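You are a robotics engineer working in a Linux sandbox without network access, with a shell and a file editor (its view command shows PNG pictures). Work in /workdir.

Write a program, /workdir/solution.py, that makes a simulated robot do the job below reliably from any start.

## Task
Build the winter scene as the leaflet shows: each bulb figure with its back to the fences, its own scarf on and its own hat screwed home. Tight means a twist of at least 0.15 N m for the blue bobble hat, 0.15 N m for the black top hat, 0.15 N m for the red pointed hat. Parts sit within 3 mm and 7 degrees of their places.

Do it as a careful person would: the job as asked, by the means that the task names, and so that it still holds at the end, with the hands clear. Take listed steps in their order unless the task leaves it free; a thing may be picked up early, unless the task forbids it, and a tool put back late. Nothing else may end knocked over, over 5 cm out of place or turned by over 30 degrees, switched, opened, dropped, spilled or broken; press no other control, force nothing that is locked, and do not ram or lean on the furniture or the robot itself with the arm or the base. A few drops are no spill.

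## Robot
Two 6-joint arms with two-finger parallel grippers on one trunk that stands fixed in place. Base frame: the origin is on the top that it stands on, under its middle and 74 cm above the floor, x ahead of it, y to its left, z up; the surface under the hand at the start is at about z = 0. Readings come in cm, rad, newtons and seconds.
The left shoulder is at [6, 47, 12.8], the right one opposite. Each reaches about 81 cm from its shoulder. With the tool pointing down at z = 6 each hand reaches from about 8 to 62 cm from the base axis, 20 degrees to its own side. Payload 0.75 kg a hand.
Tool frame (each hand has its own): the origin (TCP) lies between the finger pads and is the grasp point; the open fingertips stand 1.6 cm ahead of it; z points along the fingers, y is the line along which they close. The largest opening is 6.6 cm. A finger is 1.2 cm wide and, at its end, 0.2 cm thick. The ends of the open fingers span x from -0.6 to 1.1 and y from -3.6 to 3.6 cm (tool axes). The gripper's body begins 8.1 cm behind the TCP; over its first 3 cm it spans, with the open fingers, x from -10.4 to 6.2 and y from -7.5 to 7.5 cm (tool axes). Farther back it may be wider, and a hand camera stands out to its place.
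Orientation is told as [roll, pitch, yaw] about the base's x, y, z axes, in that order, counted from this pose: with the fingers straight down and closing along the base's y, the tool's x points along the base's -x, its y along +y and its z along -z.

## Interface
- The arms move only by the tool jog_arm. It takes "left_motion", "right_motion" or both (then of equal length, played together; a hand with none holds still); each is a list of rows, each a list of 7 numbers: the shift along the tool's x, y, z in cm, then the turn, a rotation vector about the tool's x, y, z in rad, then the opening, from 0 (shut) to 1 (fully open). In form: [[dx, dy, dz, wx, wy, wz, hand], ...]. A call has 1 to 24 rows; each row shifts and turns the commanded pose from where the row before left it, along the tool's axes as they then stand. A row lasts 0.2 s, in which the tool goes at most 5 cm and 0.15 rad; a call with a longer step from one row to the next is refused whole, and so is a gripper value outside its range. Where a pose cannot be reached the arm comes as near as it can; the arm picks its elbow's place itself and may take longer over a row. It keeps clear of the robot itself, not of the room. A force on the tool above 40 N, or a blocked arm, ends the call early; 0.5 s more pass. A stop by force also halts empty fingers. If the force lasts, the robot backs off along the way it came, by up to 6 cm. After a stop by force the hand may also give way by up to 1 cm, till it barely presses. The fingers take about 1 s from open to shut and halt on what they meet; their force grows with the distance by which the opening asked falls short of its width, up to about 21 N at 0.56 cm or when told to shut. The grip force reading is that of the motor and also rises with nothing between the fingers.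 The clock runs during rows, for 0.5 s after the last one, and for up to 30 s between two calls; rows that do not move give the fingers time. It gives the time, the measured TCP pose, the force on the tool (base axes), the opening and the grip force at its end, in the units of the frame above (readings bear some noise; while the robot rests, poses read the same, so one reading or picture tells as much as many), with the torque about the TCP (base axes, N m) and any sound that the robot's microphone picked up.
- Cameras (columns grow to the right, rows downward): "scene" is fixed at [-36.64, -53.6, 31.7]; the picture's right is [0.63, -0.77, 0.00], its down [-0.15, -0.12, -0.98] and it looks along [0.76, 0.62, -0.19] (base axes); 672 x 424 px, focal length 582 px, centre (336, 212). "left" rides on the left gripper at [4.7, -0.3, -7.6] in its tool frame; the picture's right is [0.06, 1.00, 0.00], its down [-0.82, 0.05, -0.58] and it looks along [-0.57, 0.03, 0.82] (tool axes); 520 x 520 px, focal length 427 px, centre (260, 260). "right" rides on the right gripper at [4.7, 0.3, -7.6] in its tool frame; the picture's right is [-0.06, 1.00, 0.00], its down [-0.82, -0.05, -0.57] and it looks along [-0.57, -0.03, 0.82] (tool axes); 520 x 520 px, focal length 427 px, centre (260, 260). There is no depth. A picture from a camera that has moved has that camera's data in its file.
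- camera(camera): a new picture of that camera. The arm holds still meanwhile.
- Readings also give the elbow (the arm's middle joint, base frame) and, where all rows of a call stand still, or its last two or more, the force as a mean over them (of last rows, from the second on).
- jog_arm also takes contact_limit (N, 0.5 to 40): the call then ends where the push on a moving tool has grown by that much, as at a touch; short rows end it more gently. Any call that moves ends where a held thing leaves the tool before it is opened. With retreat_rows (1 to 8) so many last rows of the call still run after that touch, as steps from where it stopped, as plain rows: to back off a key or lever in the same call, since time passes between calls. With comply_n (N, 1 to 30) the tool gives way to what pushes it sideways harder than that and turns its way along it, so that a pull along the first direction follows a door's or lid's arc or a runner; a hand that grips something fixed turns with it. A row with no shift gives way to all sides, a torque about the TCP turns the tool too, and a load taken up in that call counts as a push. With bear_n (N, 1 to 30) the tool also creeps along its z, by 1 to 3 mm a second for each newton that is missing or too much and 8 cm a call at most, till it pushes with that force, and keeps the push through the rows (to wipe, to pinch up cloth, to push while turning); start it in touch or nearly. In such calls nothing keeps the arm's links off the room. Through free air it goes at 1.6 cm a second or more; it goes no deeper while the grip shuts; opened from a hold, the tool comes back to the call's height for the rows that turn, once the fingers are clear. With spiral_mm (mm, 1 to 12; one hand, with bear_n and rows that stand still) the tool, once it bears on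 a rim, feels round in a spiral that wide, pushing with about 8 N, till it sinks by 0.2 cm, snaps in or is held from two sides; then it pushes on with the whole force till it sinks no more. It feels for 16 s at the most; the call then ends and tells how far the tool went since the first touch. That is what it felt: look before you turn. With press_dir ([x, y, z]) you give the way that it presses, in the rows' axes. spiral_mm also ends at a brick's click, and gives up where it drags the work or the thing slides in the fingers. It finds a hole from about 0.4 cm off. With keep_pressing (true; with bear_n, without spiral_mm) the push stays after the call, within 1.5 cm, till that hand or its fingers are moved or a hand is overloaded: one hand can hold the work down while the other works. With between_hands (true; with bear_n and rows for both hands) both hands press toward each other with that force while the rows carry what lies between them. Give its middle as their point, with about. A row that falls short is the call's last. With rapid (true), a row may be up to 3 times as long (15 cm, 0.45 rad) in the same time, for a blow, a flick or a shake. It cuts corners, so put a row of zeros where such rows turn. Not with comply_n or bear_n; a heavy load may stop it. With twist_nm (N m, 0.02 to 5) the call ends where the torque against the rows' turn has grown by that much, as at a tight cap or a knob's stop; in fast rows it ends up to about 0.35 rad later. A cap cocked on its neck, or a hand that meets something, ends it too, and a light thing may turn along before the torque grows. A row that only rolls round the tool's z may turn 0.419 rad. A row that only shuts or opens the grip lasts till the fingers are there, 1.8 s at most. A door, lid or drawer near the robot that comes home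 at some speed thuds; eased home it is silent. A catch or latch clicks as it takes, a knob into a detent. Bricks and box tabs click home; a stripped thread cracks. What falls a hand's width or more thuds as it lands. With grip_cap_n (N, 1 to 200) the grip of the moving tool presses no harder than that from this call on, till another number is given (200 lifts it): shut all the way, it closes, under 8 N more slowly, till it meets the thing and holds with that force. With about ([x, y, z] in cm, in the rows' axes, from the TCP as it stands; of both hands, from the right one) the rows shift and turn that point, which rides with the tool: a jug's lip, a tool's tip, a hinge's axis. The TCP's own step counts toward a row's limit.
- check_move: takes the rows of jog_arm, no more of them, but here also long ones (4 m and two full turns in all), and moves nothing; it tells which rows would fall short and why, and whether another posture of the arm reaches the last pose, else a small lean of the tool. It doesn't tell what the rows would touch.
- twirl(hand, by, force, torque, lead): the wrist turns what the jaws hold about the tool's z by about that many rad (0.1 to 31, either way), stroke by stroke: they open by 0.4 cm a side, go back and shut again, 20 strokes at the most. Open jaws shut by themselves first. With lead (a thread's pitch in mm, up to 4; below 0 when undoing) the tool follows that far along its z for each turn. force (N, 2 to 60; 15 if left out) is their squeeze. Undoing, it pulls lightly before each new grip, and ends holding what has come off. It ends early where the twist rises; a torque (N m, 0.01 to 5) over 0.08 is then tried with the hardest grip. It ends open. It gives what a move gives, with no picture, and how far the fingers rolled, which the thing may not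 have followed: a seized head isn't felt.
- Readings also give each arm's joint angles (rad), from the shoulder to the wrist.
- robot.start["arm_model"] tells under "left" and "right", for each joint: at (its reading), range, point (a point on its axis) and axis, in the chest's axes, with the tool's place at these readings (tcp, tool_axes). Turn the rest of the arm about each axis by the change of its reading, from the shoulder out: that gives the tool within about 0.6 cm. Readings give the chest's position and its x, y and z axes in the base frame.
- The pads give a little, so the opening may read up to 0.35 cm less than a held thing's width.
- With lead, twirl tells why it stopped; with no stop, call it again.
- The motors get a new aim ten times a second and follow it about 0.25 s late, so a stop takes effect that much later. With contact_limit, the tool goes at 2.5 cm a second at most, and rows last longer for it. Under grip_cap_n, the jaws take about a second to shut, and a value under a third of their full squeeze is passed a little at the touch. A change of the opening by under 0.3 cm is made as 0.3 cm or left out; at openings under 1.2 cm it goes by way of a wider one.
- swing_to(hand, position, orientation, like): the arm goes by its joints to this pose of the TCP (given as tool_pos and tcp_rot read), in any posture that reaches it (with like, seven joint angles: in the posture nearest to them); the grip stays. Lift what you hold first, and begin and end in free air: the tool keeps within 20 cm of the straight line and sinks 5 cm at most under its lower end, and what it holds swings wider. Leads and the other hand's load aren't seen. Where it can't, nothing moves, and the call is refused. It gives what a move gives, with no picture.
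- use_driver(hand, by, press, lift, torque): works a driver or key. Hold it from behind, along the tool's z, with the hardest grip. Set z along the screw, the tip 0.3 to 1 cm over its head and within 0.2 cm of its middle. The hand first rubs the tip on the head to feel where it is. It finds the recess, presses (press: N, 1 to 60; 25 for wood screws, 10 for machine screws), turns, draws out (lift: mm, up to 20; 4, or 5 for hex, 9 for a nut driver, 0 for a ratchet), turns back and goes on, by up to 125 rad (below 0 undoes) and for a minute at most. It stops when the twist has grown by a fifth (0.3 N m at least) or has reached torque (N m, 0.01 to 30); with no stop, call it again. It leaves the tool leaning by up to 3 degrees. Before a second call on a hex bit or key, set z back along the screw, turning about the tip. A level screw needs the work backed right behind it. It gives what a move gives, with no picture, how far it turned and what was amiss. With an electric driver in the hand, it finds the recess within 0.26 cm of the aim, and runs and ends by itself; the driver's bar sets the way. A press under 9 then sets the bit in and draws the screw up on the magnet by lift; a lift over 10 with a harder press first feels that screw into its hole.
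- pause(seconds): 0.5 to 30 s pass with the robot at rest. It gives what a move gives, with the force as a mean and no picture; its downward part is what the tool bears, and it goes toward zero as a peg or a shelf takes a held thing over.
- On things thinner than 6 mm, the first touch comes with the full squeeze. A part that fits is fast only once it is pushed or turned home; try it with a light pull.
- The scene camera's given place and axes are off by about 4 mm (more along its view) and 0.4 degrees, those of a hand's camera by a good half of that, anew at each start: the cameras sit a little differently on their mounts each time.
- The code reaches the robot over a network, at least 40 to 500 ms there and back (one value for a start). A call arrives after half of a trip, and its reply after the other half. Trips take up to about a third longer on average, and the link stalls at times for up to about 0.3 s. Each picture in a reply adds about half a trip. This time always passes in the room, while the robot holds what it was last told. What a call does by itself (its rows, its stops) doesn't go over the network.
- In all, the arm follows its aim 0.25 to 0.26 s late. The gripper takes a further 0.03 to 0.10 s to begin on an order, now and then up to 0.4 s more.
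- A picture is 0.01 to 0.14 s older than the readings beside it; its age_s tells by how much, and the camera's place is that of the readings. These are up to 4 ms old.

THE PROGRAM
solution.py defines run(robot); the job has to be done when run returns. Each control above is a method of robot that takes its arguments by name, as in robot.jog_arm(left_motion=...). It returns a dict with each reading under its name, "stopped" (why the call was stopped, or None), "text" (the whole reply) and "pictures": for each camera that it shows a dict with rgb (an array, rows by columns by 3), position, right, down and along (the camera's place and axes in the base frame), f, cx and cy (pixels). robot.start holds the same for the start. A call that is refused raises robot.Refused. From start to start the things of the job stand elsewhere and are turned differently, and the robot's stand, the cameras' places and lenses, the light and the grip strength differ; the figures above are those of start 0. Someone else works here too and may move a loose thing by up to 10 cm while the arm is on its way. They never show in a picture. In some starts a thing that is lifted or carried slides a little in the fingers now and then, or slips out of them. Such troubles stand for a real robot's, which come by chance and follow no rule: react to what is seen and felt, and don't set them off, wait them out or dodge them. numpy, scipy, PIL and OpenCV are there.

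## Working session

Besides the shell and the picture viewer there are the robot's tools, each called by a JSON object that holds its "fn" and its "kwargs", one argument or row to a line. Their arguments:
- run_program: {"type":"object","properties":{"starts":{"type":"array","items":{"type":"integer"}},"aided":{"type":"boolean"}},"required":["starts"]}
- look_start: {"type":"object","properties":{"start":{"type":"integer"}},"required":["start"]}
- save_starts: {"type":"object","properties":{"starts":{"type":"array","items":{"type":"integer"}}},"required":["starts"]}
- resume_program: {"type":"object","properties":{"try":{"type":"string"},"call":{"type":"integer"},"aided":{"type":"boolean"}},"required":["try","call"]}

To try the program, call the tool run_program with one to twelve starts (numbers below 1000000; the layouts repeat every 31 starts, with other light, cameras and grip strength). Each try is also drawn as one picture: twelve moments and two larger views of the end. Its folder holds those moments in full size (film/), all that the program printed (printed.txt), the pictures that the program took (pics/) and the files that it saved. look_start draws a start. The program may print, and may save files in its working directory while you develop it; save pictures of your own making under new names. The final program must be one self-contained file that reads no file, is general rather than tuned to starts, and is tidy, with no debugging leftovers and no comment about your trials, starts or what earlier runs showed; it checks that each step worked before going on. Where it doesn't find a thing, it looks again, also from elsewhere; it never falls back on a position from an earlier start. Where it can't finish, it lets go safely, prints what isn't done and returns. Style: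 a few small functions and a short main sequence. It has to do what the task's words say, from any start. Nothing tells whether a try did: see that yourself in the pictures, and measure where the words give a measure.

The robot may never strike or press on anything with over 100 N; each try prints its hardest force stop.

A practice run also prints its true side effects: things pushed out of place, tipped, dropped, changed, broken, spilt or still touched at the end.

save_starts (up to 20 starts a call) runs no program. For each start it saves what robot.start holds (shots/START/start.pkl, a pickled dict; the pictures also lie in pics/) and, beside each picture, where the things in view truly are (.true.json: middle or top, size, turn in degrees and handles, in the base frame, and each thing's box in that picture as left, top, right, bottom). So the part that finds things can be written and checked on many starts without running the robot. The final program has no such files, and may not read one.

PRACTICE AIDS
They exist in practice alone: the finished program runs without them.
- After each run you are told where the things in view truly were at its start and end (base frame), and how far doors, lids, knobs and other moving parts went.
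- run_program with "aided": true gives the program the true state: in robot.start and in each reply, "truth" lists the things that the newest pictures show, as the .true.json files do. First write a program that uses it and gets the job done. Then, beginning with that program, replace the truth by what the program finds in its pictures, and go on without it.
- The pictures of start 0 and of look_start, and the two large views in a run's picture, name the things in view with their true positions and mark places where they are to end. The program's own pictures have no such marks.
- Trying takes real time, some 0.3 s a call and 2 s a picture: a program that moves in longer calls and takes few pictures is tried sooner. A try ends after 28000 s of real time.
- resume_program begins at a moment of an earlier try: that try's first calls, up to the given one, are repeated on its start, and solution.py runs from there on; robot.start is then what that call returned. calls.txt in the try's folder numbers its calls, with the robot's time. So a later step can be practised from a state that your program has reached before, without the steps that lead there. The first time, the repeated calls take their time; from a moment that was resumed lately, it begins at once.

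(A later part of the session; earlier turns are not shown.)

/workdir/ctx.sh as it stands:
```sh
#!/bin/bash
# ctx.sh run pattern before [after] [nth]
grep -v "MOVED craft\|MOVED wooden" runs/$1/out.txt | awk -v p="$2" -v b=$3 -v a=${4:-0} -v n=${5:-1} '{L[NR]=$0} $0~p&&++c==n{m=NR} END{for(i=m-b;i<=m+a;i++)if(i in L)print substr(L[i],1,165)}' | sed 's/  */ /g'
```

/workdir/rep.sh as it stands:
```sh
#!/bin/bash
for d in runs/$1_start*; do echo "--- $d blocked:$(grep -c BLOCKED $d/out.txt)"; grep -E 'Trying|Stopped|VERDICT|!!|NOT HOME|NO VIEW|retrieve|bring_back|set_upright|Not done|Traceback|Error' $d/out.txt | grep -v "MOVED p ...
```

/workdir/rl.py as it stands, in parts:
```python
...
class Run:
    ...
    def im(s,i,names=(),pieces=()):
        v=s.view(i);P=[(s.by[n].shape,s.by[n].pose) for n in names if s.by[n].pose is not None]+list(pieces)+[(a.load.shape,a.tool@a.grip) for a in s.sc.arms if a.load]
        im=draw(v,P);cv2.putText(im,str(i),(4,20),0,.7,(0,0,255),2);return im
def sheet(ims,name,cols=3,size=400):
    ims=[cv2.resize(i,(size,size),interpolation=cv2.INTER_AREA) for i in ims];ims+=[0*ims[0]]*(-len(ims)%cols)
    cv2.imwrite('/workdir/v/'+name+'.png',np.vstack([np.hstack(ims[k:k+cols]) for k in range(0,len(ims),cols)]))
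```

{"fn": "run_program", "kwargs": {
  "starts": [128,132,133,137,138,139,140,141,143,144],
  "aided": true
}}

```text
start 128: the program ran to its end; ended at 2388 s after 1137 calls; force stops 0; side effects: none; picture: runs/068_start128/film.png
truly, at the start (base frame, cm): pale blue plaque middle [33.1, 5.4, 0.9], turned -156.0 degrees; penguin bulb middle [43.8, 34.0, 6.6], turned -89.0 degrees; yellow scarf ring middle [31.8, -36.4, 2.0], turned 90.0 degrees; snowman bulb middle [44.0, 26.5, 6.6], turned 1.0 degrees; red scarf ring middle [31.9, -20.8, 2.0], turned 90.0 degrees; elf bulb middle [59.9, 45.1, 2.6], turned -88.0 degrees; purple scarf ring middle [31.8, -28.6, 2.0], turned 90.0 degrees; wooden fir tree middle [36.4, 38.6, 5.7], turned 85.0 degrees; craft stick fence middle [27.7, 39.7, 4.0], turned -89.0 degrees; wooden fir tree middle [36.7, 30.5, 5.7], turned 24.0 degrees; craft stick fence middle [27.9, 27.7, 4.0], turned -89.0 degrees; blue bobble hat middle [44.8, -30.5, 3.1], turned -92.0 degrees; black top hat middle [40.5, -38.5, 2.5], turned 56.0 degrees; red pointed hat middle [42.4, -18.6, 2.2], turned 21.0 degrees; hat board middle [37.8, -28.6, 0.8], turned -90.0 degrees; figure board middle [36.8, 33.8, 1.2], turned -89.0 degrees
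truly, at the end (base frame, cm): pale blue plaque middle [33.0, 5.6, 0.9], turned -156.0 degrees; penguin bulb middle [40.2, 11.7, 6.5], turned -158.0 degrees; yellow scarf ring middle [40.2, 11.7, 7.4], turned 85.0 degrees; snowman bulb middle [31.9, 8.1, 6.5], turned -158.0 degrees; red scarf ring middle [32.0, 8.1, 7.4], turned -83.0 degrees; elf bulb middle [23.7, 4.5, 6.5], turned -159.0 degrees; purple scarf ring middle [23.6, 4.5, 7.4], turned -16.0 degrees; wooden fir tree middle [46.1, 6.9, 5.6], turned 103.0 degrees; craft stick fence middle [30.8, -0.8, 3.9], turned 24.0 degrees; wooden fir tree middle [23.2, -3.1, 5.6], turned -38.0 degrees; craft stick fence middle [39.3, 2.8, 3.9], turned 24.0 degrees; blue bobble hat middle [40.2, 11.7, 12.4], turned -173.0 degrees; black top hat middle [31.9, 8.1, 11.8], turned -17.0 degrees; red pointed hat middle [23.7, 4.5, 13.2], turned -141.0 degrees; yellow t-shirt middle [43.2, -51.9, 3.1], its own corners (two of the hem, then the upper outer ends) [[44.3, -55.1, 0.9], [45.0, -52.5, 0.1], [51.8, -46.1, 0.1], [33.2, -54.6, 0.2]], the middle of its top edge [41.5, -47.5, 0.2], 21% lying open; figure board middle [36.8, 33.8, 1.2], turned -89.0 degrees

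start 132: the program ran to its end; ended at 2509 s after 1137 calls; force stops 0; side effects: none; picture: runs/068_start132/film.png
truly, at the start (base frame, cm): pale blue plaque middle [28.6, 4.7, 0.9], turned 20.0 degrees; penguin bulb middle [39.1, 37.8, 6.6], turned -86.0 degrees; yellow scarf ring middle [26.9, -31.3, 2.0], turned 94.0 degrees; snowman bulb middle [39.6, 30.3, 6.6], turned 4.0 degrees; red scarf ring middle [25.8, -15.7, 2.0], turned 94.0 degrees; elf bulb middle [38.5, 45.3, 6.6], turned -86.0 degrees; purple scarf ring middle [26.3, -23.5, 2.0], turned 94.0 degrees; wooden fir tree middle [27.2, 45.3, 4.8], turned -151.0 degrees; wooden fir tree middle [30.7, 29.1, 5.7], turned 94.0 degrees; blue bobble hat middle [34.6, -21.5, 3.1], turned 40.0 degrees; black top hat middle [42.2, -29.4, 2.5], turned 88.0 degrees; red pointed hat middle [34.0, -33.2, 2.2], turned 172.0 degrees; hat board middle [32.3, -23.0, 0.8], turned -86.0 degrees; winter scene leaflet middle [57.6, 9.0, 13.3], turned -89.0 degrees; figure board middle [32.1, 37.3, 1.2], turned -86.0 degrees; yellow t-shirt middle [38.2, -46.9, 3.1], its own corners (two of the hem, then the upper outer ends) [[39.3, -50.1, 0.9], [40.0, -47.5, 0.1], [46.8, -41.1, 0.1], [28.2, -49.6, 0.2]], the middle of its top edge [36.5, -42.5, 0.2], 21% lying open
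truly, at the end (base frame, cm): pale blue plaque middle [30.8, 3.2, 0.9], turned 18.0 degrees; penguin bulb middle [23.1, -2.3, 6.5], turned 16.0 degrees; yellow scarf ring middle [23.1, -2.2, 7.4], turned -5.0 degrees; snowman bulb middle [31.7, 0.5, 6.5], turned 16.0 degrees; red scarf ring middle [31.7, 0.6, 7.4], turned 106.0 degrees; elf bulb middle [40.2, 3.3, 6.5], turned 18.0 degrees; purple scarf ring middle [40.2, 3.3, 7.4], turned 34.0 degrees; wooden fir tree middle [26.2, 45.1, 4.0], turned -50.0 degrees; craft stick fence middle [24.9, 6.4, 3.9], turned 18.0 degrees; wooden fir tree middle [17.7, 3.1, 5.6], turned -160.0 degrees; craft stick fence middle [33.8, 9.4, 3.9], turned -162.0 degrees; blue bobble hat middle [23.1, -2.3, 12.4], turned 53.0 degrees; black top hat middle [31.7, 0.5, 11.8], turned -89.0 degrees; red pointed hat middle [40.2, 3.3, 13.2], turned 172.0 degrees; yellow t-shirt middle [38.2, -46.9, 3.1], its own corners (two of the hem, then the upper outer ends) [[39.3, -50.1, 0.9], [40.0, -47.5, 0.1], [46.8, -41.1, 0.1], [28.2, -49.6, 0.2]], the middle of its top edge [36.5, -42.5, 0.2], 21% lying open; figure board middle [32.1, 37.2, 1.2], turned -86.0 degrees

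start 133: the program ran to its end; ended at 2065 s after 1008 calls; force stops 0; side effects: none; picture: runs/068_start133/film.png
truly, at the start (base frame, cm): pale blue plaque middle [25.9, 8.1, 0.9], turned 19.0 degrees; penguin bulb middle [44.0, 37.5, 6.6], turned -90.0 degrees; yellow scarf ring middle [32.6, -30.9, 2.0], turned 91.0 degrees; snowman bulb middle [48.5, 29.3, 6.6], turned 102.0 degrees; red scarf ring middle [32.4, -15.3, 2.0], turned 91.0 degrees; elf bulb middle [44.0, 45.0, 6.6], turned -90.0 degrees; purple scarf ring middle [32.5, -23.1, 2.0], turned 91.0 degrees; wooden fir tree middle [37.1, 41.9, 5.7], turned -103.0 degrees; craft stick fence middle [28.0, 43.5, 4.0], turned -90.0 degrees; wooden fir tree middle [38.4, 27.8, 5.7], turned -130.0 degrees; craft stick fence middle [28.0, 31.5, 4.0], turned -90.0 degrees; blue bobble hat middle [40.1, -33.0, 3.1], turned 161.0 degrees; black top hat middle [50.4, -26.5, 2.5], turned 126.0 degrees; red pointed hat middle [22.8, -10.4, 1.4], turned 29.0 degrees; figure board middle [37.0, 37.5, 1.2], turned -90.0 degrees; hat board middle [38.5, -23.0, 0.8], turned -89.0 degrees
truly, at the end (base frame, cm): pale blue plaque middle [29.8, 9.5, 0.9], turned 19.0 degrees; penguin bulb middle [22.2, 3.9, 6.5], turned 17.0 degrees; yellow scarf ring middle [22.2, 4.0, 7.4], turned 87.0 degrees; snowman bulb middle [30.7, 6.9, 6.5], turned 17.0 degrees; red scarf ring middle [30.7, 6.9, 7.4], turned -57.0 degrees; elf bulb middle [39.2, 9.8, 6.5], turned 17.0 degrees; purple scarf ring middle [39.2, 9.8, 7.4], turned 86.0 degrees; wooden fir tree middle [16.7, 9.3, 5.6], turned 56.0 degrees; craft stick fence middle [23.8, 12.7, 3.9], turned -161.0 degrees; wooden fir tree middle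 [40.4, 17.3, 5.6], turned 86.0 degrees; craft stick fence middle [32.7, 15.8, 3.9], turned -161.0 degrees; blue bobble hat middle [22.2, 3.9, 12.4], turned -75.0 degrees; black top hat middle [30.7, 6.9, 11.8], turned -52.0 degrees; red pointed hat middle [39.2, 9.8, 13.2], turned -148.0 degrees; yellow t-shirt middle [43.2, -46.9, 3.1], its own corners (two of the hem, then the upper outer ends) [[44.3, -50.1, 0.9], [45.0, -47.5, 0.1], [51.8, -41.1, 0.1], [33.2, -49.6, 0.2]], the middle of its top edge [41.5, -42.5, 0.2], 21% lying open; figure board middle [36.7, 37.5, 1.2], turned -90.0 degrees

start 137: the program ran to its end; ended at 2318 s after 1108 calls; force stops 0; side effects: none; picture: runs/068_start137/film.png
truly, at the start (base frame, cm): pale blue plaque middle [32.7, 6.9, 0.9], turned 0.0 degrees; penguin bulb middle [44.0, 37.5, 6.6], turned -90.0 degrees; yellow scarf ring middle [31.1, -29.7, 2.0], turned 86.0 degrees; snowman bulb middle [44.0, 30.0, 6.6], turned 0.0 degrees; red scarf ring middle [32.2, -14.2, 2.0], turned 86.0 degrees; elf bulb middle [44.0, 45.0, 6.6], turned -90.0 degrees; purple scarf ring middle [31.6, -22.0, 2.0], turned 86.0 degrees; wooden fir tree middle [35.0, 45.5, 5.7], turned 90.0 degrees; craft stick fence middle [28.0, 43.5, 4.0], turned -90.0 degrees; wooden fir tree middle [35.0, 29.5, 5.7], turned 90.0 degrees; craft stick fence middle [28.0, 31.5, 4.0], turned -90.0 degrees; blue bobble hat middle [24.3, -11.9, 2.9], turned 71.0 degrees; red pointed hat middle [38.6, -32.4, 2.2], turned -29.0 degrees; hat board middle [37.6, -22.4, 0.8], turned -94.0 degrees; figure board middle [37.0, 37.5, 1.2], turned -90.0 degrees; winter scene leaflet middle [63.0, 7.5, 13.3], turned -90.0 degrees
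truly, at the end (base frame, cm): pale blue plaque middle [32.7, 6.8, 0.9], turned -1.0 degrees; penguin bulb middle [23.7, 4.1, 6.5], turned -3.0 degrees; yellow scarf ring middle [23.7, 4.1, 7.4], turned 107.0 degrees; snowman bulb middle [32.7, 4.0, 6.5], turned -2.0 degrees; red scarf ring middle [32.6, 4.0, 7.4], turned 79.0 degrees; elf bulb middle [41.7, 3.9, 6.5], turned -2.0 degrees; purple scarf ring middle [41.7, 3.9, 7.4], turned 55.0 degrees; wooden fir tree middle [20.3, 10.9, 5.6], turned 102.0 degrees; craft stick fence middle [28.1, 11.9, 3.9], turned 179.0 degrees; wooden fir tree middle [45.3, 10.7, 5.6], turned -154.0 degrees; craft stick fence middle [37.5, 11.7, 3.9], turned -1.0 degrees; blue bobble hat middle [23.7, 4.1, 12.4], turned 61.0 degrees; black top hat middle [32.7, 4.0, 11.8], turned 68.0 degrees; red pointed hat middle [41.7, 3.9, 13.2], turned 176.0 degrees; yellow t-shirt middle [43.2, -46.9, 3.1], its own corners (two of the hem, then the upper outer ends) [[44.3, -50.1, 0.9], [45.0, -47.5, 0.1], [51.8, -41.1, 0.1], [33.2, -49.6, 0.2]], the middle of its top edge [41.5, -42.5, 0.2], 21% lying open; figure board middle [37.0, 37.5, 1.2], turned -90.0 degrees

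start 138: the program ran to its end; ended at 2299 s after 1154 calls; force stops 0; side effects: none; picture: runs/068_start138/film.png
truly, at the start (base frame, cm): pale blue plaque middle [25.5, 17.3, 0.9], turned -179.0 degrees; penguin bulb middle [56.7, 47.9, 2.6], turned 72.0 degrees; yellow scarf ring middle [26.0, -25.3, 2.0], turned 90.0 degrees; snowman bulb middle [38.5, 34.9, 6.6], turned 0.0 degrees; red scarf ring middle [26.0, -9.7, 2.0], turned 90.0 degrees; purple scarf ring middle [26.0, -17.5, 2.0], turned 90.0 degrees; wooden fir tree middle [35.6, 49.4, 5.7], turned 86.0 degrees; craft stick fence middle [22.6, 48.5, 4.0], turned -90.0 degrees; wooden fir tree middle [29.5, 34.5, 5.7], turned 90.0 degrees; craft stick fence middle [22.5, 36.5, 4.0], turned -90.0 degrees; blue bobble hat middle [42.9, -11.3, 3.1], turned 164.0 degrees; black top hat middle [45.9, -26.0, 2.3], turned 117.0 degrees; red pointed hat middle [33.9, -9.4, 2.2], turned -160.0 degrees; hat board middle [32.0, -17.5, 0.8], turned -90.0 degrees; figure board middle [31.5, 42.5, 1.2], turned -90.0 degrees; winter scene leaflet middle [58.0, 12.5, 13.3], turned -90.0 degrees
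truly, at the end (base frame, cm): pale blue plaque middle [25.5, 17.2, 0.9], turned -179.0 degrees; penguin bulb middle [34.4, 20.1, 6.5], turned 179.0 degrees; yellow scarf ring middle [34.5, 20.1, 7.4], turned 73.0 degrees; snowman bulb middle [25.4, 20.0, 6.5], turned -179.0 degrees; red scarf ring middle [25.4, 20.0, 7.4], turned -15.0 degrees; elf bulb middle [16.4, 19.9, 6.5], turned 179.0 degrees; purple scarf ring middle [16.4, 19.9, 7.4], turned 2.0 degrees; wooden fir tree middle [13.0, 13.0, 5.6], turned -177.0 degrees; craft stick fence middle [20.9, 12.1, 3.9], turned -179.0 degrees; wooden fir tree middle [38.1, 13.3, 5.6], turned -61.0 degrees; craft stick fence middle [30.3, 12.2, 3.9], turned 1.0 degrees; blue bobble hat middle [34.4, 20.1, 12.4], turned 106.0 degrees; black top hat middle [25.4, 20.0, 11.8], turned -125.0 degrees; red pointed hat middle [16.4, 19.9, 13.2], turned 2.0 degrees; yellow t-shirt middle [38.2, -41.9, 3.1], its own corners (two of the hem, then the upper outer ends) [[39.3, -45.1, 0.9], [40.0, -42.5, 0.1], [46.8, -36.1, 0.1], [28.2, -44.6, 0.2]], the middle of its top edge [36.5, -37.5, 0.2], 21% lying open; figure board middle [31.5, 42.5, 1.2], turned -90.0 degrees

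start 139: the program ran to its end; ended at 2051 s after 1008 calls; force stops 0; side effects: none; picture: runs/068_start139/film.png
truly, at the start (base frame, cm): pale blue plaque middle [33.9, 8.9, 0.9], turned -7.0 degrees; penguin bulb middle [44.0, 37.5, 6.6], turned -90.0 degrees; yellow scarf ring middle [31.6, -30.1, 2.0], turned 92.0 degrees; snowman bulb middle [44.0, 30.0, 6.6], turned 0.0 degrees; red scarf ring middle [31.1, -14.5, 2.0], turned 92.0 degrees; elf bulb middle [44.0, 45.0, 6.6], turned -90.0 degrees; purple scarf ring middle [31.3, -22.3, 2.0], turned 92.0 degrees; wooden fir tree middle [50.8, 49.2, 4.9], turned -177.0 degrees; craft stick fence middle [28.0, 43.5, 4.0], turned -90.0 degrees; wooden fir tree middle [33.0, 28.7, 5.7], turned -113.0 degrees; craft stick fence middle [28.0, 31.5, 4.0], turned -90.0 degrees; blue bobble hat middle [22.7, -13.1, 2.8], turned 83.0 degrees; black top hat middle [43.1, -33.0, 2.5], turned 149.0 degrees; red pointed hat middle [37.3, -17.2, 2.2], turned -123.0 degrees; hat board middle [37.3, -22.2, 0.8], turned -88.0 degrees; figure board middle [37.0, 37.5, 1.2], turned -90.0 degrees
truly, at the end (base frame, cm): pale blue plaque middle [34.0, 8.7, 0.9], turned -8.0 degrees; penguin bulb middle [24.6, 7.2, 6.5], turned -7.0 degrees; yellow scarf ring middle [24.6, 7.2, 7.4], turned 89.0 degrees; snowman bulb middle [33.6, 6.0, 6.5], turned -10.0 degrees; red scarf ring middle [33.6, 5.9, 7.4], turned 74.0 degrees; elf bulb middle [42.5, 4.8, 6.5], turned -10.0 degrees; purple scarf ring middle [42.6, 4.8, 7.4], turned 82.0 degrees; wooden fir tree middle [46.9, 11.0, 5.6], turned -86.0 degrees; craft stick fence middle [30.0, 14.3, 3.9], turned 172.0 degrees; wooden fir tree middle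 [22.1, 14.4, 5.6], turned -93.0 degrees; craft stick fence middle [39.4, 13.0, 3.9], turned 172.0 degrees; blue bobble hat middle [24.6, 7.2, 12.4], turned 44.0 degrees; black top hat middle [33.6, 6.0, 11.8], turned -93.0 degrees; red pointed hat middle [42.5, 4.8, 13.2], turned -159.0 degrees; yellow t-shirt middle [43.2, -46.9, 3.1], its own corners (two of the hem, then the upper outer ends) [[44.3, -50.1, 0.9], [45.0, -47.5, 0.1], [51.8, -41.1, 0.1], [33.2, -49.6, 0.2]], the middle of its top edge [41.5, -42.5, 0.2], 21% lying open; figure board middle [37.0, 37.5, 1.2], turned -90.0 degrees

start 140: the program ran to its end; ended at 3244 s after 1390 calls; force stops 0; side effects: none; picture: runs/068_start140/film.png
truly, at the start (base frame, cm): pale blue plaque middle [29.6, -3.6, 0.9], turned -147.0 degrees; penguin bulb middle [44.3, 28.5, 6.6], turned -91.0 degrees; yellow scarf ring middle [31.4, -40.0, 2.0], turned 91.0 degrees; snowman bulb middle [44.2, 21.0, 6.6], turned -1.0 degrees; red scarf ring middle [31.2, -24.4, 2.0], turned 91.0 degrees; elf bulb middle [44.5, 36.0, 6.6], turned -91.0 degrees; purple scarf ring middle [31.3, -32.2, 2.0], turned 91.0 degrees; wooden fir tree middle [37.3, 34.9, 5.7], turned 106.0 degrees; craft stick fence middle [28.5, 34.9, 4.0], turned -91.0 degrees; wooden fir tree middle [36.9, 26.0, 5.7], turned -151.0 degrees; craft stick fence middle [28.2, 22.9, 4.0], turned -91.0 degrees; blue bobble hat middle [48.7, -31.5, 3.1], turned 156.0 degrees; black top hat middle [41.6, -36.4, 2.5], turned -163.0 degrees; red pointed hat middle [39.3, -26.5, 2.2], turned 19.0 degrees; figure board middle [37.3, 28.7, 1.2], turned -91.0 degrees; hat board middle [37.3, -32.2, 0.8], turned -89.0 degrees
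truly, at the end (base frame, cm): pale blue plaque middle [32.9, -3.2, 0.9], turned -148.0 degrees; penguin bulb middle [39.0, 4.0, 6.5], turned -150.0 degrees; yellow scarf ring middle [39.1, 4.0, 7.4], turned -166.0 degrees; snowman bulb middle [31.4, -0.8, 6.5], turned -150.0 degrees; red scarf ring middle [31.4, -0.9, 7.4], turned -154.0 degrees; elf bulb middle [23.9, -5.6, 6.5], turned -147.0 degrees; purple scarf ring middle [23.9, -5.6, 7.4], turned -136.0 degrees; wooden fir tree middle [45.6, 0.1, 5.6], turned 50.0 degrees; craft stick fence middle [39.6, -4.8, 3.9], turned -148.0 degrees; wooden fir tree middle [24.5, -13.2, 5.6], turned 116.0 degrees; craft stick fence middle [31.7, -9.9, 3.9], turned -147.0 degrees; blue bobble hat middle [39.0, 4.0, 12.4], turned 84.0 degrees; black top hat middle [31.4, -0.8, 11.8], turned 54.0 degrees; red pointed hat middle [23.9, -5.6, 13.2], turned -145.0 degrees; red tea towel middle [39.2, 53.5, 1.7], its own corners [[39.8, 44.3, 0.8], [22.1, 50.2, 0.9], [58.8, 54.6, 0.1], [38.8, 44.5, 0.1]], 37% lying open; yellow t-shirt middle [43.2, -56.9, 3.1], its own corners (two of the hem, then the upper outer ends) [[44.3, -60.1, 0.9], [45.0, -57.5, 0.1], [51.8, -51.1, 0.1], [33.2, -59.6, 0.2]], the middle of its top edge [41.5, -52.5, 0.2], 21% lying open

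start 141: the program ran to its end; ended at 2163 s after 1013 calls; force stops 0; side effects: none; picture: runs/068_start141/film.png
truly, at the start (base frame, cm): pale blue plaque middle [26.6, 10.1, 0.9], turned -39.0 degrees; penguin bulb middle [44.6, 39.1, 6.6], turned -93.0 degrees; yellow scarf ring middle [31.1, -30.2, 2.0], turned 86.0 degrees; snowman bulb middle [44.3, 31.6, 6.6], turned -3.0 degrees; red scarf ring middle [32.3, -14.7, 2.0], turned 86.0 degrees; elf bulb middle [45.0, 46.6, 6.6], turned -93.0 degrees; purple scarf ring middle [31.7, -22.5, 2.0], turned 86.0 degrees; wooden fir tree middle [36.0, 47.5, 5.7], turned 87.0 degrees; craft stick fence middle [28.9, 45.8, 4.0], turned -93.0 degrees; wooden fir tree middle [35.3, 31.5, 5.7], turned 87.0 degrees; craft stick fence middle [28.4, 33.8, 4.0], turned -93.0 degrees; blue bobble hat middle [42.5, -31.3, 3.1], turned -116.0 degrees; black top hat middle [50.1, -20.9, 2.5], turned -13.0 degrees; red pointed hat middle [39.1, -10.1, 1.7], turned -23.0 degrees; hat board middle [37.7, -22.9, 0.8], turned -94.0 degrees; figure board middle [37.6, 39.4, 1.2], turned -93.0 degrees
truly, at the end (base frame, cm): pale blue plaque middle [26.7, 10.1, 0.9], turned -39.0 degrees; penguin bulb middle [17.9, 13.6, 6.5], turned -41.0 degrees; yellow scarf ring middle [17.9, 13.6, 7.4], turned -74.0 degrees; snowman bulb middle [24.9, 7.9, 6.5], turned -42.0 degrees; red scarf ring middle [24.9, 8.0, 7.4], turned 87.0 degrees; elf bulb middle [31.9, 2.2, 6.5], turned -41.0 degrees; purple scarf ring middle [31.9, 2.2, 7.4], turned -98.0 degrees; wooden fir tree middle [19.5, 21.1, 5.6], turned 51.0 degrees; craft stick fence middle [26.3, 16.9, 3.9], turned 141.0 degrees; wooden fir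 tree middle [38.9, 5.2, 5.6], turned 147.0 degrees; craft stick fence middle [33.5, 11.0, 3.9], turned 141.0 degrees; blue bobble hat middle [17.9, 13.6, 12.4], turned -84.0 degrees; black top hat middle [24.9, 7.9, 11.8], turned -30.0 degrees; red pointed hat middle [31.9, 2.2, 13.2], turned -176.0 degrees; yellow t-shirt middle [43.2, -46.9, 3.0], its own corners (two of the hem, then the upper outer ends) [[44.3, -50.1, 0.9], [45.0, -47.5, 0.1], [51.8, -41.1, 0.1], [33.2, -49.6, 0.2]], the middle of its top edge [41.5, -42.5, 0.2], 21% lying open; figure board middle [37.6, 39.4, 1.2], turned -92.0 degrees

start 143: the program ran to its end; ended at 2409 s after 1172 calls; force stops 0; side effects: none; picture: runs/068_start143/film.png
truly, at the start (base frame, cm): pale blue plaque middle [25.8, 12.3, 0.9], turned -95.0 degrees; penguin bulb middle [44.5, 42.3, 6.6], turned -89.0 degrees; yellow scarf ring middle [31.0, -25.3, 2.0], turned 90.0 degrees; snowman bulb middle [44.6, 34.8, 6.6], turned 1.0 degrees; red scarf ring middle [31.0, -9.7, 2.0], turned 90.0 degrees; elf bulb middle [44.4, 49.8, 6.6], turned -89.0 degrees; purple scarf ring middle [31.0, -17.5, 2.0], turned 90.0 degrees; wooden fir tree middle [35.4, 50.2, 5.7], turned 91.0 degrees; wooden fir tree middle [35.6, 34.2, 5.7], turned 91.0 degrees; craft stick fence middle [28.6, 36.1, 4.0], turned -89.0 degrees; blue bobble hat middle [49.4, -22.3, 3.1], turned 19.0 degrees; black top hat middle [45.9, -15.1, 2.5], turned -168.0 degrees; red pointed hat middle [38.6, -16.9, 2.2], turned -171.0 degrees; hat board middle [37.0, -17.5, 0.8], turned -90.0 degrees; figure board middle [37.5, 42.2, 1.2], turned -89.0 degrees; winter scene leaflet middle [63.0, 12.5, 13.3], turned -90.0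 degrees
truly, at the end (base frame, cm): pale blue plaque middle [25.7, 12.3, 0.9], turned -95.0 degrees; penguin bulb middle [23.8, 21.5, 6.5], turned -97.0 degrees; yellow scarf ring middle [23.7, 21.4, 7.4], turned -61.0 degrees; snowman bulb middle [22.9, 12.5, 6.5], turned -98.0 degrees; red scarf ring middle [22.9, 12.5, 7.4], turned 62.0 degrees; elf bulb middle [22.2, 3.6, 6.5], turned -95.0 degrees; purple scarf ring middle [22.1, 3.6, 7.4], turned -99.0 degrees; wooden fir tree middle [30.8, 24.4, 5.6], turned -1.0 degrees; craft stick fence middle [31.1, 16.4, 3.9], turned 85.0 degrees; wooden fir tree middle [28.6, -0.5, 5.6], turned 117.0 degrees; craft stick fence middle [30.3, 7.1, 3.9], turned 85.0 degrees; blue bobble hat middle [23.8, 21.5, 12.4], turned -9.0 degrees; black top hat middle [22.9, 12.5, 11.8], turned -68.0 degrees; red pointed hat middle [22.2, 3.6, 13.2], turned -127.0 degrees; yellow t-shirt middle [43.2, -41.9, 3.1], its own corners (two of the hem, then the upper outer ends) [[44.3, -45.1, 0.9], [45.0, -42.5, 0.1], [51.8, -36.1, 0.1], [33.2, -44.6, 0.2]], the middle of its top edge [41.5, -37.5, 0.2], 21% lying open; figure board middle [37.5, 42.2, 1.2], turned -89.0 degrees

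start 144: the program ran to its end; ended at 2530 s after 1113 calls; force stops 0; side effects: none; picture: runs/068_start144/film.png
truly, at the start (base frame, cm): pale blue plaque middle [25.8, 11.2, 0.9], turned 27.0 degrees; penguin bulb middle [44.7, 43.8, 6.6], turned -95.0 degrees; yellow scarf ring middle [31.9, -25.7, 2.0], turned 94.0 degrees; snowman bulb middle [44.1, 36.3, 6.6], turned -5.0 degrees; red scarf ring middle [30.9, -10.1, 2.0], turned 94.0 degrees; elf bulb middle [45.3, 51.3, 6.6], turned -95.0 degrees; purple scarf ring middle [31.4, -17.9, 2.0], turned 94.0 degrees; wooden fir tree middle [38.2, 53.9, 5.7], turned 142.0 degrees; craft stick fence middle [29.2, 51.0, 4.0], turned -95.0 degrees; wooden fir tree middle [32.2, 29.9, 4.9], turned -14.0 degrees; craft stick fence middle [28.2, 39.1, 4.0], turned -95.0 degrees; blue bobble hat middle [39.2, -20.0, 3.1], turned -76.0 degrees; black top hat middle [49.8, -25.6, 2.5], turned 58.0 degrees; red pointed hat middle [47.3, -10.2, 2.2], turned 25.0 degrees; hat board middle [37.4, -17.5, 0.8], turned -86.0 degrees; figure board middle [37.7, 44.4, 1.2], turned -95.0 degrees
truly, at the end (base frame, cm): pale blue plaque middle [27.4, 11.8, 0.9], turned 27.0 degrees; penguin bulb middle [20.6, 5.3, 6.5], turned 25.0 degrees; yellow scarf ring middle [20.7, 5.3, 7.4], turned -25.0 degrees; snowman bulb middle [28.6, 9.3, 6.5], turned 25.0 degrees; red scarf ring middle [28.6, 9.3, 7.4], turned -10.0 degrees; elf bulb middle [36.7, 13.4, 6.5], turned 27.0 degrees; purple scarf ring middle [36.7, 13.4, 7.4], turned 28.0 degrees; wooden fir tree middle [36.7, 21.1, 5.6], turned 5.0 degrees; craft stick fence middle [29.3, 18.4, 3.9], turned -154.0 degrees; wooden fir tree middle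 [14.4, 9.8, 5.6], turned -8.0 degrees; craft stick fence middle [20.9, 14.1, 3.9], turned -153.0 degrees; blue bobble hat middle [20.6, 5.3, 12.4], turned 130.0 degrees; black top hat middle [28.6, 9.3, 11.8], turned -127.0 degrees; red pointed hat middle [36.7, 13.4, 13.2], turned 179.0 degrees; yellow t-shirt middle [43.2, -41.9, 3.1], its own corners (two of the hem, then the upper outer ends) [[44.3, -45.1, 0.9], [45.0, -42.5, 0.1], [51.8, -36.1, 0.1], [33.2, -44.6, 0.2]], the middle of its top edge [41.5, -37.5, 0.2], 21% lying open; figure board middle [37.7, 44.4, 1.2], turned -95.0 degrees
```

```bash
cd /workdir; ./rep.sh 068 200 14
```

```text
--- runs/068_start128 blocked:2
  526   NO VIEW [56.05 38.11  5.76]
  891   NOT HOME d[0.11 0.15 0.83] t0.6 y-0.0 [1.  4.8 1.6] 5.68
  932   NOT HOME d[-0.18  0.14  0.35] t0.7 y0.2 [ 1.2  4.5 10.6] 5.68
  963   NOT HOME d[-0.2   0.08  0.35] t0.5 y-0.0 [ 2.3  5.5 10.3] 5.68
 2041   set_upright
 2388  VERDICT OK cpu194 real1638
--- runs/068_start132 blocked:0
  863   NOT HOME d[-0.33  0.09  0.94] t1.2 y-0.5 [-0.4 -0.2  1.5] 5.43
 1157   !! stopped in row 22 (right hand): the held thing left the tool;  [] [(array([ 1.2 ,  0.45,  1.29, -0.06,  1.43, -0.41]), array([24., -3., 13.]), array([-0.7, -0.2,  0.4]))] advance
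Trying again: the fingers have slipped off the bobble hat.
 1172   !!MOVED penguin bulb [23.4, -2.8, 6.5] 20.0 0 -> [23.4, -1.8, 6.7] 19.0 11
 1172   !!MOVED yellow scarf ring [23.4, -2.8, 7.4] -2.0 1 -> [23.3, -1.6, 7.6] 0.0 14
 1279   !!MOVED blue bobble hat [23.4, -0.6, 12.5] 62.0 11 -> [23.0, -1.1, 12.4] 62.0 9
 1422   !!MOVED penguin bulb [23.2, -2.0, 6.6] 20.0 9 -> [23.2, -2.4, 6.5] 18.0 0
 1422   !!MOVED yellow scarf ring [23.1, -1.8, 7.6] 0.0 13 -> [23.1, -2.4, 7.4] -2.0 4
 1422   !!MOVED blue bobble hat [23.0, -1.1, 12.4] 62.0 9 -> [23.2, -2.4, 12.4] 60.0 0
 1791   NOT HOME d[ 0.02 -0.16  0.38] t0.5 y-0.2 [-2.8  3.4  9.2] 0.73
 2101   !!  [" row 11 (row 11: the arm would meet the robot's body; short by 0.4 cm and 0.052 rad)"] [(array([ 1.17, -0.41,  2.73, -0.89,  1.24, -1.42]), array([24., 42.,  9.]), array([-1.4, -1.6,  2.
 2106   !!  [" row 1 (row 1: the arm would meet the robot's body; short by 1.2 cm and 0.122 rad)"] [(array([ 1.17, -0.41,  2.73, -0.89,  1.24, -1.42]), array([24., 42.,  9.]), array([-0.2, -1.8,  1.6]
Trying again: the left arm finds no way.
 2172   !!  [" row 2 (row 2: the arm would meet the robot's body; short by 0.5 cm and 0.017 rad)"] [(array([ 1.17, -0.46,  2.74, -0.9 ,  1.33, -1.67]), array([24., 44., 11.]), array([-1. , -1.3,  3.3]
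--- runs/068_start133 blocked:3
 2065  VERDICT OK cpu187 real1489
--- runs/068_start137 blocked:1
 1694   set_upright
 1861   set_upright
 1906   set_upright
 2032   set_upright
 2318  VERDICT OK cpu221 real1646
--- runs/068_start138 blocked:2
 1339   NOT HOME d[-0.09  0.13  0.83] t0.4 y-0.2 [0.8 2.2 4.6] 3.37
 2299  VERDICT OK cpu202 real1620
--- runs/068_start139 blocked:2
Trying again: the fingers have missed the pointed hat.
 2010   !!  [" row 22 (row 22: the arm would meet the robot's body; short by 1.1 cm and 0.07 rad)"] [(array([-1.14, -0.45,  1.24,  2.1 ,  2.07, -0.59]), array([20., 41., 62.]), array([ 1.9, -0.9, -2.8
 2050  VERDICT OK cpu196 real1479
--- runs/068_start140 blocked:2
Trying again: the fingers have missed the bobble hat.
 1555   !!MOVED penguin bulb [38.7, 3.9, 6.5] -146.0 0 -> [39.1, 3.9, 6.5] -148.0 0
 1555   !!MOVED yellow scarf ring [38.6, 3.8, 7.4] -159.0 4 -> [39.0, 3.9, 7.4] -161.0 4
 1555   !!MOVED snowman bulb [31.2, -1.2, 6.5] -148.0 0 -> [31.5, -0.9, 6.5] -150.0 0
 1555   !!MOVED elf bulb [23.8, -6.2, 6.5] -146.0 0 -> [23.9, -5.7, 6.5] -148.0 0
 1555   !!MOVED purple scarf ring [23.8, -6.1, 7.4] -134.0 2 -> [23.9, -5.7, 7.4] -137.0 1
 1555   !!MOVED black top hat [31.2, -1.2, 11.8] 56.0 0 -> [31.5, -0.9, 11.8] 54.0 0
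Trying again: the fingers have missed the bobble hat.
 1856   !!MOVED penguin bulb [39.1, 3.9, 6.5] -147.0 0 -> [40.2, 4.0, 6.7] -148.0 12
 1856   !!MOVED yellow scarf ring [39.0, 3.9, 7.4] -160.0 3 -> [40.4, 4.1, 7.6] -164.0 14
 1893   retrieve
 1916   bring_back
 1964    !!MOVED yellow scarf ring [40.4, 4.1, 7.6] -164.0 14 -> [40.4, 4.0, 9.7] -163.0 14
 1964    !!MOVED blue bobble hat [41.6, 4.2, 13.2] 83.0 12 -> [41.5, 4.2, 15.3] 82.0 12
--- runs/068_start141 blocked:2
 1765   set_upright
 2163  VERDICT OK cpu178 real1512
--- runs/068_start143 blocked:4
  645   NOT HOME d[-0.28 -0.14  0.39] t0.8 y-0.5 [0.1 2.6 1.4] 5.44
Trying again: the fingers have missed the top hat.
 2328   set_upright
 2409  VERDICT OK cpu243 real1741
--- runs/068_start144 blocked:7
 1180   !!  [" row 24 (row 24: the arm would meet the robot's body; short by 0.6 cm and 0.035 rad)"] [(array([-1.14, -0.34,  1.91,  1.85,  2.17, -1.18]), array([27., 53., 47.]), array([3.5, 4.7, 3. ])
 1469   !!  [' row 1 (row 1: the arm is stretched; short by 0.6 cm and 0.0 rad)'] [(array([1.19, 0.95, 0.26, 0.04, 1.67, 2.77]), array([28.,  9., 17.]), array([-1.4, -4.9, -0.9]))] advance
Trying again: the right arm does not bring the top hat over its place.
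 2530  VERDICT OK cpu204 real1689
```

```bash
cd /workdir && for s in 139 140 143; do echo "-- $s"; ./ctx.sh 068_start$s "have missed" 7 0; done; echo "-- 140b"; ./ctx.sh 068_start140 "have missed" 6 0 2; echo "-- 132";  ./ctx.sh 068_start132 "slipped off" 7 0; grep -c "ease" runs/062_*/out.txt runs/068_*/out.txt | tr '\n' ' ' | sed 's/runs.//g; s/.out.txt//g'
```

```text
-- 139
 1323 load [130, 131, 132] s0.65 n197 d[-0.43 0.01 -0.13] t0.9 y-0.0 Tmm[-0.2 0.9 0.3] tilt 1/0
 1336 lineup 12s d[-0. 0.01 -0.05] t0.7 y-0.1
 1346 home d[ 0.11 -0.11 -0.07] t0.8 y-0.3 [-2.6 -3.2 5. ] 3.35
 1352 == pointed hat 2 cpu134 real1050 mem417 call668
 1358 near [133, 134] m1.22(l0.52 s0.70 n176) Terr[-0.06 0.04 -0.01] tilt 0/0 | d[ 0.14 -0.02 0.06] t0.2 y0.0
 1372 last 135 m0.66(l0.28 s0.71 n82) [0.09 0.01 0.05] Terr[ 0.04 -0.08 -0.02] tilt 0/0
 1393 ease True [ 0.17 -0.25 -0.37]
Trying again: the fingers have missed the pointed hat.
-- 140
 955 home d[-0.13 -0.06 0.16] t0.2 y0.3 [ 0.1 -2.5 10.9] 5.63
 960 == purple scarf 2 cpu108 real789 mem417 call418
 970 near [96, 97] m0.78(l0.16 s0.75 n124) Terr[-0.04 -0.04 -0.03] tilt 0/1 | d[-0.03 -0.02 -0.07] t0.2 y-1.7
 970 == bobble hat 1 cpu109 real794 mem417 call422
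 980 near [98, 99] m1.10(l0.46 s0.64 n159) Terr[-0.09 -0.23 0.17] tilt 0/0 
 980 plan right p20 @[-0. 0. 1.6] in
 990 last 100 m0.55(l0.24 s0.63 n74) [-0.04 0.01 -0.04] Terr[-0.14 -0.22 0.13] tilt 0/0
Trying again: the fingers have missed the bobble hat.
-- 143
 1186 turned 0.26 of 0.65 -> 12.8 left True ['! w3.35 tq-0.10', '! w3.35 tq0.14']
 1191 == bobble hat 3 cpu126 real963 mem416 call589
 1203 near [127, 128] m0.93(l0.49 s0.52 n127) Terr[ 0.03 -0.09 0.02] tilt 0/0 | d[ 0. -0.18 0.05] t0.1 y-0.9
 1203 == top hat 1 cpu127 real969 mem416 call595
 1212 near [129, 130] m1.00(l0.45 s0.66 n126) Terr[0.25 0.14 0.03] tilt 0/0 
 1212 plan right p30 @[-0. 0. 1.6] in
 1223 last 131 m0.24(l0.11 s0.43 n45) [-0.04 -0.05 -0. ] Terr[0.21 0.09 0.03] tilt 0/0
Trying again: the fingers have missed the top hat.
-- 140b
 1555 !!MOVED black top hat [31.2, -1.2, 11.8] 56.0 0 -> [31.5, -0.9, 11.8] 54.0 0
 1559 near [128, 129] m1.23(l0.52 s0.71 n172) Terr[-0. -0.12 0.06] tilt 0/0 | d[ 0.19 -0.38 0.04] t0.1 y-0.0
 1559 == bobble hat 2 cpu124 real1106 mem417 call673
 1570 near [130, 131] m1.12(l0.48 s0.64 n157) Terr[-0.07 -0.17 0.18] tilt 0/0 
 1570 plan right p20 @[-0. 0. 1.6] in
 1582 last 132 m0.56(l0.26 s0.61 n75) [-0.04 -0.01 -0.03] Terr[-0.12 -0.18 0.15] tilt 0/0
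Trying again: the fingers have missed the bobble hat.
-- 132
 990 lineup 16s d[ 0.02 -0.05 -0.07] t0.1 y-0.0
 1002 home d[0.14 0.03 0.01] t0.5 y-0.1 [ 1.2 4.3 13.1] 3.34
 1008 == bobble hat 2 cpu118 real838 mem417 call481
 1017 near [107, 108] m1.02(l0.53 s0.55 n135) Terr[0.01 0.03 0.07] tilt 0/0 | d[ 0.05 -0.02 0.13] t0.6 y-0.8
 1030 last 109 m0.70(l0.29 s0.71 n87) [0.01 0.09 0.03] Terr[-0.06 0.12 -0.04] tilt 1/0
 1142 turned 1.01 of 1.92 -> 12.5 right True [' w3.34 tq0.12', '! w3.34 tq-0.11']
 1157 !! stopped in row 22 (right hand): the held thing left the tool; [] [(array([ 1.2 , 0.45, 1.29, -0.06, 1.43, -0.41]), array([24., -3., 13.]), array([-0.7
Trying again: the fingers have slipped off the bobble hat.
062_start62:1 062_start63:2 062_start64:6 062_start65:3 062_start67:4 062_start68:9 062_start69:6 062_start74:3 068_start128:5 068_start132:4 068_start133:0 068_start137:3 068_start138:5 068_start139:4 068_start140:5 068_start141:3 068_start143:2 068_start144:3 
```

```bash
cd /workdir && awk '$1>2040 || /Trying|Not|Stop/' runs/068_start132/out.txt | grep -v "final\|near [a-z]" | tail -42 | sed 's/  */ /g' | cut -c1-230
```

```text
 2090 plan left p60 @[-0. 0. 3.4] in
 2101 !! [" row 11 (row 11: the arm would meet the robot's body; short by 0.4 cm and 0.052 rad)"] [(array([ 1.17, -0.41, 2.73, -0.89, 1.24, -1.42]), array([24., 42., 9.]), array([-1.4, -1.6, 2.7]))] advance
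 2106 !! [" row 1 (row 1: the arm would meet the robot's body; short by 1.2 cm and 0.122 rad)"] [(array([ 1.17, -0.41, 2.73, -0.89, 1.24, -1.42]), array([24., 42., 9.]), array([-0.2, -1.8, 1.6]))] advance
Trying again: the left arm finds no way.
 2115 review
 2141 == right tree 2 cpu195 real1510 mem417 call1014
 2163 near [183, 184] m0.96(l0.25 s0.70 n219) Terr[ 0.24 0.06 -0.02] tilt 99/99 
 2163 plan left p60 @[-0. 0. 3.4] in
 2172 !! [" row 2 (row 2: the arm would meet the robot's body; short by 0.5 cm and 0.017 rad)"] [(array([ 1.17, -0.46, 2.74, -0.9 , 1.33, -1.67]), array([24., 44., 11.]), array([-1. , -1.3, 3.3]))] advance
 2177 !! [" row 1 (row 1: the arm would meet the robot's body; short by 3.4 cm and 0.087 rad)"] [(array([ 1.17, -0.46, 2.74, -0.9 , 1.33, -1.67]), array([24., 44., 10.]), array([-0.9, -1.4, 2.5]))] advance
Trying again: the left arm finds no way.
 2186 review
 2212 == right tree 3 cpu208 real1553 mem417 call1039
 2232 near [190, 191] m0.97(l0.27 s0.70 n217) Terr[0.25 0.07 0. ] tilt 99/99 
 2232 plan left p60 @[-0. 0. 3.4] in
 2241 !! [" row 2 (row 2: the arm would meet the robot's body; short by 0.3 cm and 0.017 rad)"] [(array([ 1.18, -0.45, 2.74, -0.91, 1.33, -1.67]), array([24., 44., 10.]), array([-0.2, -0.8, 2.9]))] advance
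 2245 !! [" row 1 (row 1: the arm would meet the robot's body; short by 3.3 cm and 0.087 rad)"] [(array([ 1.18, -0.45, 2.75, -0.91, 1.32, -1.66]), array([24., 44., 10.]), array([-1.6, -0.3, 1.9]))] advance
Trying again: the left arm finds no way.
 2255 review
 2281 == right tree 4 cpu222 real1595 mem417 call1063
 2301 near [197, 198] m0.95(l0.29 s0.66 n204) Terr[ 0.24 0.06 -0. ] tilt 99/99 
 2301 plan left p60 @[-0. 0. 3.4] in
 2311 !! [" row 3 (row 3: the arm would meet the robot's body; short by 2.6 cm and 0.087 rad)"] [(array([ 1.15, -0.44, 2.74, -0.92, 1.29, -1.67]), array([24., 43., 10.]), array([-1.4, -2.6, 2.4]))] advance
 2315 !! [" row 1 (row 1: the arm would meet the robot's body; short by 3.0 cm and 0.087 rad)"] [(array([ 1.15, -0.44, 2.74, -0.92, 1.29, -1.67]), array([24., 43., 10.]), array([-1.9, -1.5, 2.9]))] advance
Trying again: the left arm finds no way.
 2324 review
 2351 == right tree 5 cpu236 real1636 mem417 call1087
 2371 near [204, 205] m0.97(l0.26 s0.71 n218) Terr[0.24 0.05 0.01] tilt 99/99 
 2371 plan left p60 @[-0. 0. 3.4] in
 2380 !! [" row 3 (row 3: the arm would meet the robot's body; short by 2.6 cm and 0.087 rad)"] [(array([ 1.19, -0.43, 2.74, -0.9 , 1.32, -1.63]), array([24., 43., 10.]), array([-1.7, -1.6, 3.6]))] advance
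 2384 !! [" row 1 (row 1: the arm would meet the robot's body; short by 2.8 cm and 0.087 rad)"] [(array([ 1.19, -0.43, 2.74, -0.91, 1.32, -1.63]), array([24., 43., 10.]), array([-0.5, -0.8, 2.3]))] advance
Trying again: the left arm finds no way.
 2394 review
 2420 == right tree 6 cpu250 real1673 mem417 call1111
 2440 near [211, 212] m0.95(l0.27 s0.68 n208) Terr[ 0.22 0.06 -0.02] tilt 99/99 
 2440 plan left p60 @[-0. 0. 3.4] in
 2449 !! [" row 2 (row 2: the arm would meet the robot's body; short by 0.5 cm and 0.017 rad)"] [(array([ 1.16, -0.45, 2.74, -0.91, 1.32, -1.68]), array([24., 44., 10.]), array([-1.6, -1.2, 2.9]))] advance
 2454 !! [" row 1 (row 1: the arm would meet the robot's body; short by 3.4 cm and 0.087 rad)"] [(array([ 1.16, -0.45, 2.74, -0.91, 1.32, -1.68]), array([24., 44., 10.]), array([-0.8, -0.9, 2.6]))] advance
Trying again: the left arm finds no way.
 2463 review
Not done: right tree.
 2509 VERDICT ['right tree 24.99 t0 y0'] cpu264 real1717
```

```bash
cd /workdir && grep -n "class Chain" -A95 src/a_geom.py; cat > _t.py <<'E'
from rl import *
R=Run('068_start140');Q=Run('068_start143')
sheet([R.im(i,['bobble hat']) for i in (99,100,132)]+[Q.im(i,['top hat']) for i in (129,130,131)],'a',3,400)
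E
python3 _t.py; awk '$2>989 && $2<1010' runs/068_start140/calls.txt | tr '\n' ';'; grep "plan\|grasp\|== bobble" runs/068_start140/out.txt | sed -n 12,40p | cut -c1-90
```

```text
129:class Chain:
130-    """Kinematics of one arm: waist, shoulder, elbow and a wrist whose three axes meet.
131-
132-    Joint angles are the motors' readings; offsets and stand tell how the true arm differs from them.
133-    """
134-
135-    def __init__(self, model, chest):
136-        points, at = np.array(model["point"]), model["at"]
137-        upper = points[3] - points[1]
138-        self.sign = model["axis"][0][2]
139-        self.shoulder = points[1] + chest
140-        self.upper, self.fore = length(upper), length(points[5] - points[3])
141-        self.hand = length(model["tcp"] - points[5])
142-        self.crook = np.arctan2(length(upper[:2]), upper[2]) * np.sign(upper[0]) - at[1]
143-        self.low, self.high = np.delete(model["range"], 2, axis=0).T
144-        self.low[[0, 1, 2, 4]], self.high[0] = (-WAIST_LIMIT, BACK_LIMIT, self.crook + 0.2, 0.25), WAIST_LIMIT
145-        self.offsets, self.stand = np.zeros(6), shift(*self.shoulder)
146-
147-    def links(self, q):
148-        """Elbow, wrist and tool pose."""
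149-        q = q + self.offsets
150-        waist = self.stand[:3, :3] @ rot_z(self.sign * q[0])
151-        elbow = self.stand[:3, 3] + waist @ rot_y(q[1] + self.crook)[:, 2] * self.upper
152-        fore = waist @ rot_y(q[1] + q[2])
153-        wrist = elbow + fore[:, 2] * self.fore
154-        R = fore @ rot_z(self.sign * q[3]) @ rot_y(q[4]) @ rot_z(self.sign * q[5])
155-        return elbow, wrist, pose(R, wrist + R[:, 2] * self.hand)
156-
157-    def tool(self, q):
158-        return self.links(q)[2]
159-
160-    def solve(self, T):
161-        """Joint angles for a tool pose (or an array of them), with the elbow up and the wrist bent downward."""
162-        T = inv(self.stand) @ T
163-        w = T[..., :3, 3] - T[..., :3, 2] * self.hand
164-        bend = np.arccos(np.clip((length(w) ** 2 - self.upper ** 2 - self.fore ** 2) / (2 * self.upper * self.fore), -1, 1))
165-        tip = np.arctan2(length(w[..., :2]), w[..., 2])
166-        tip = tip - np.arctan2(self.fore * np.sin(bend), self.upper + self.fore * np.cos(bend))
167-        waist = np.arctan2(w[..., 1], w[..., 0])
168-        level = (T[..., 0, :3] + 1j * T[..., 1, :3]) * np.exp(-1j * waist)[..., None]
169-        steep = (T[..., 2, :3] + 1j * level.real) * np.exp(-1j * (tip + bend))[..., None]
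170-        x, y, z = steep.imag, level.imag, steep.real  # the tool's axes along those of the forearm
171-        return wrap(np.stack([self.sign * waist, tip - self.crook, bend + self.crook,
172-                              self.sign * np.arctan2(y[..., 2], x[..., 2]), np.arccos(np.clip(z[..., 2], -1, 1)),
173-                              self.sign * np.arctan2(z[..., 1], -z[..., 0])], -1) - self.offsets)
174-
175-    def slack(self, q):
176-        """How far the joints are from their ends, a straight elbow and a straight wrist."""
177-        return np.minimum(q - self.low, self.high - q).min(-1)
178-
179-    def eased(self, q):
180-        """The nearest posture that is fit for quick moves, in which a stretched elbow could snap through."""
181-        return np.clip(q, self.low + [0.06, 0.06, 0.27, 0.06, 0.06, 0.06], self.high - 0.06)
429 990.4 s jog_arm;430 990.8 s camera;431 992.9 s jog_arm;432 994.4 s jog_arm;433 996.2 s jog_arm;434 998.2 s jog_arm;435 999.5 s jog_arm;436 1004.3 s jog_arm;  896   plan right p0 @[0. 0. 1.] in
  910   grasp right 5.63 [0.05 0.   0.04]
  970  == bobble hat 1 cpu109 real794 mem417 call422
  980   plan right p20 @[-0.   0.   1.6] in
 1051   plan right p0 @[0.  0.  1.6] in
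 1063   grasp right 3.46 [0.01 0.   0.11]
 1317   plan right p70 @[0.  0.  1.6] in
 1333   grasp right 3.44 [-0.08  0.    0.02]
 1559  == bobble hat 2 cpu124 real1106 mem417 call673
 1570   plan right p20 @[-0.   0.   1.6] in
 1630  == bobble hat 3 cpu129 real1139 mem417 call703
 1644   plan right p20 @[-0.   0.   1.6] in
 1693  == bobble hat 4 cpu134 real1168 mem417 call730
 1708   plan right p20 @[-0.   0.   1.6] in
 1726   grasp right 3.46 [0.05 0.   0.01]
 1793  == bobble hat 5 cpu138 real1225 mem417 call775
 1875  == bobble hat 6 cpu143 real1265 mem417 call808
 1936    plan left p20 @[ 0.  -0.  11.7] in
 1957    grasp left 3.38 [-0.07  0.13 -0.05]
 2079  == bobble hat 7 cpu169 real1404 mem417 call898
 2260  == bobble hat 8 cpu173 real1503 mem417 call973
 2314    plan left p20 @[-0. -0. 11.] in
 2329    grasp left 3.47 [ 0.08 -0.14 -0.14]
 2459  == bobble hat 9 cpu195 real1622 mem417 call1059
 2518  == bobble hat 10 cpu197 real1645 mem417 call1087
 2538   plan left p50 @[-3.1  0.   5. ] [35.  0. 29.] right p0 @[1.4 0.  5. ] in
 2561   grasp left 0.7 [0.04 0.   0.09]
 2605   grasp right 0.7 [-0.1   0.    0.28]
 2707   plan right p50 @[-3.1  0.   5. ] in
```

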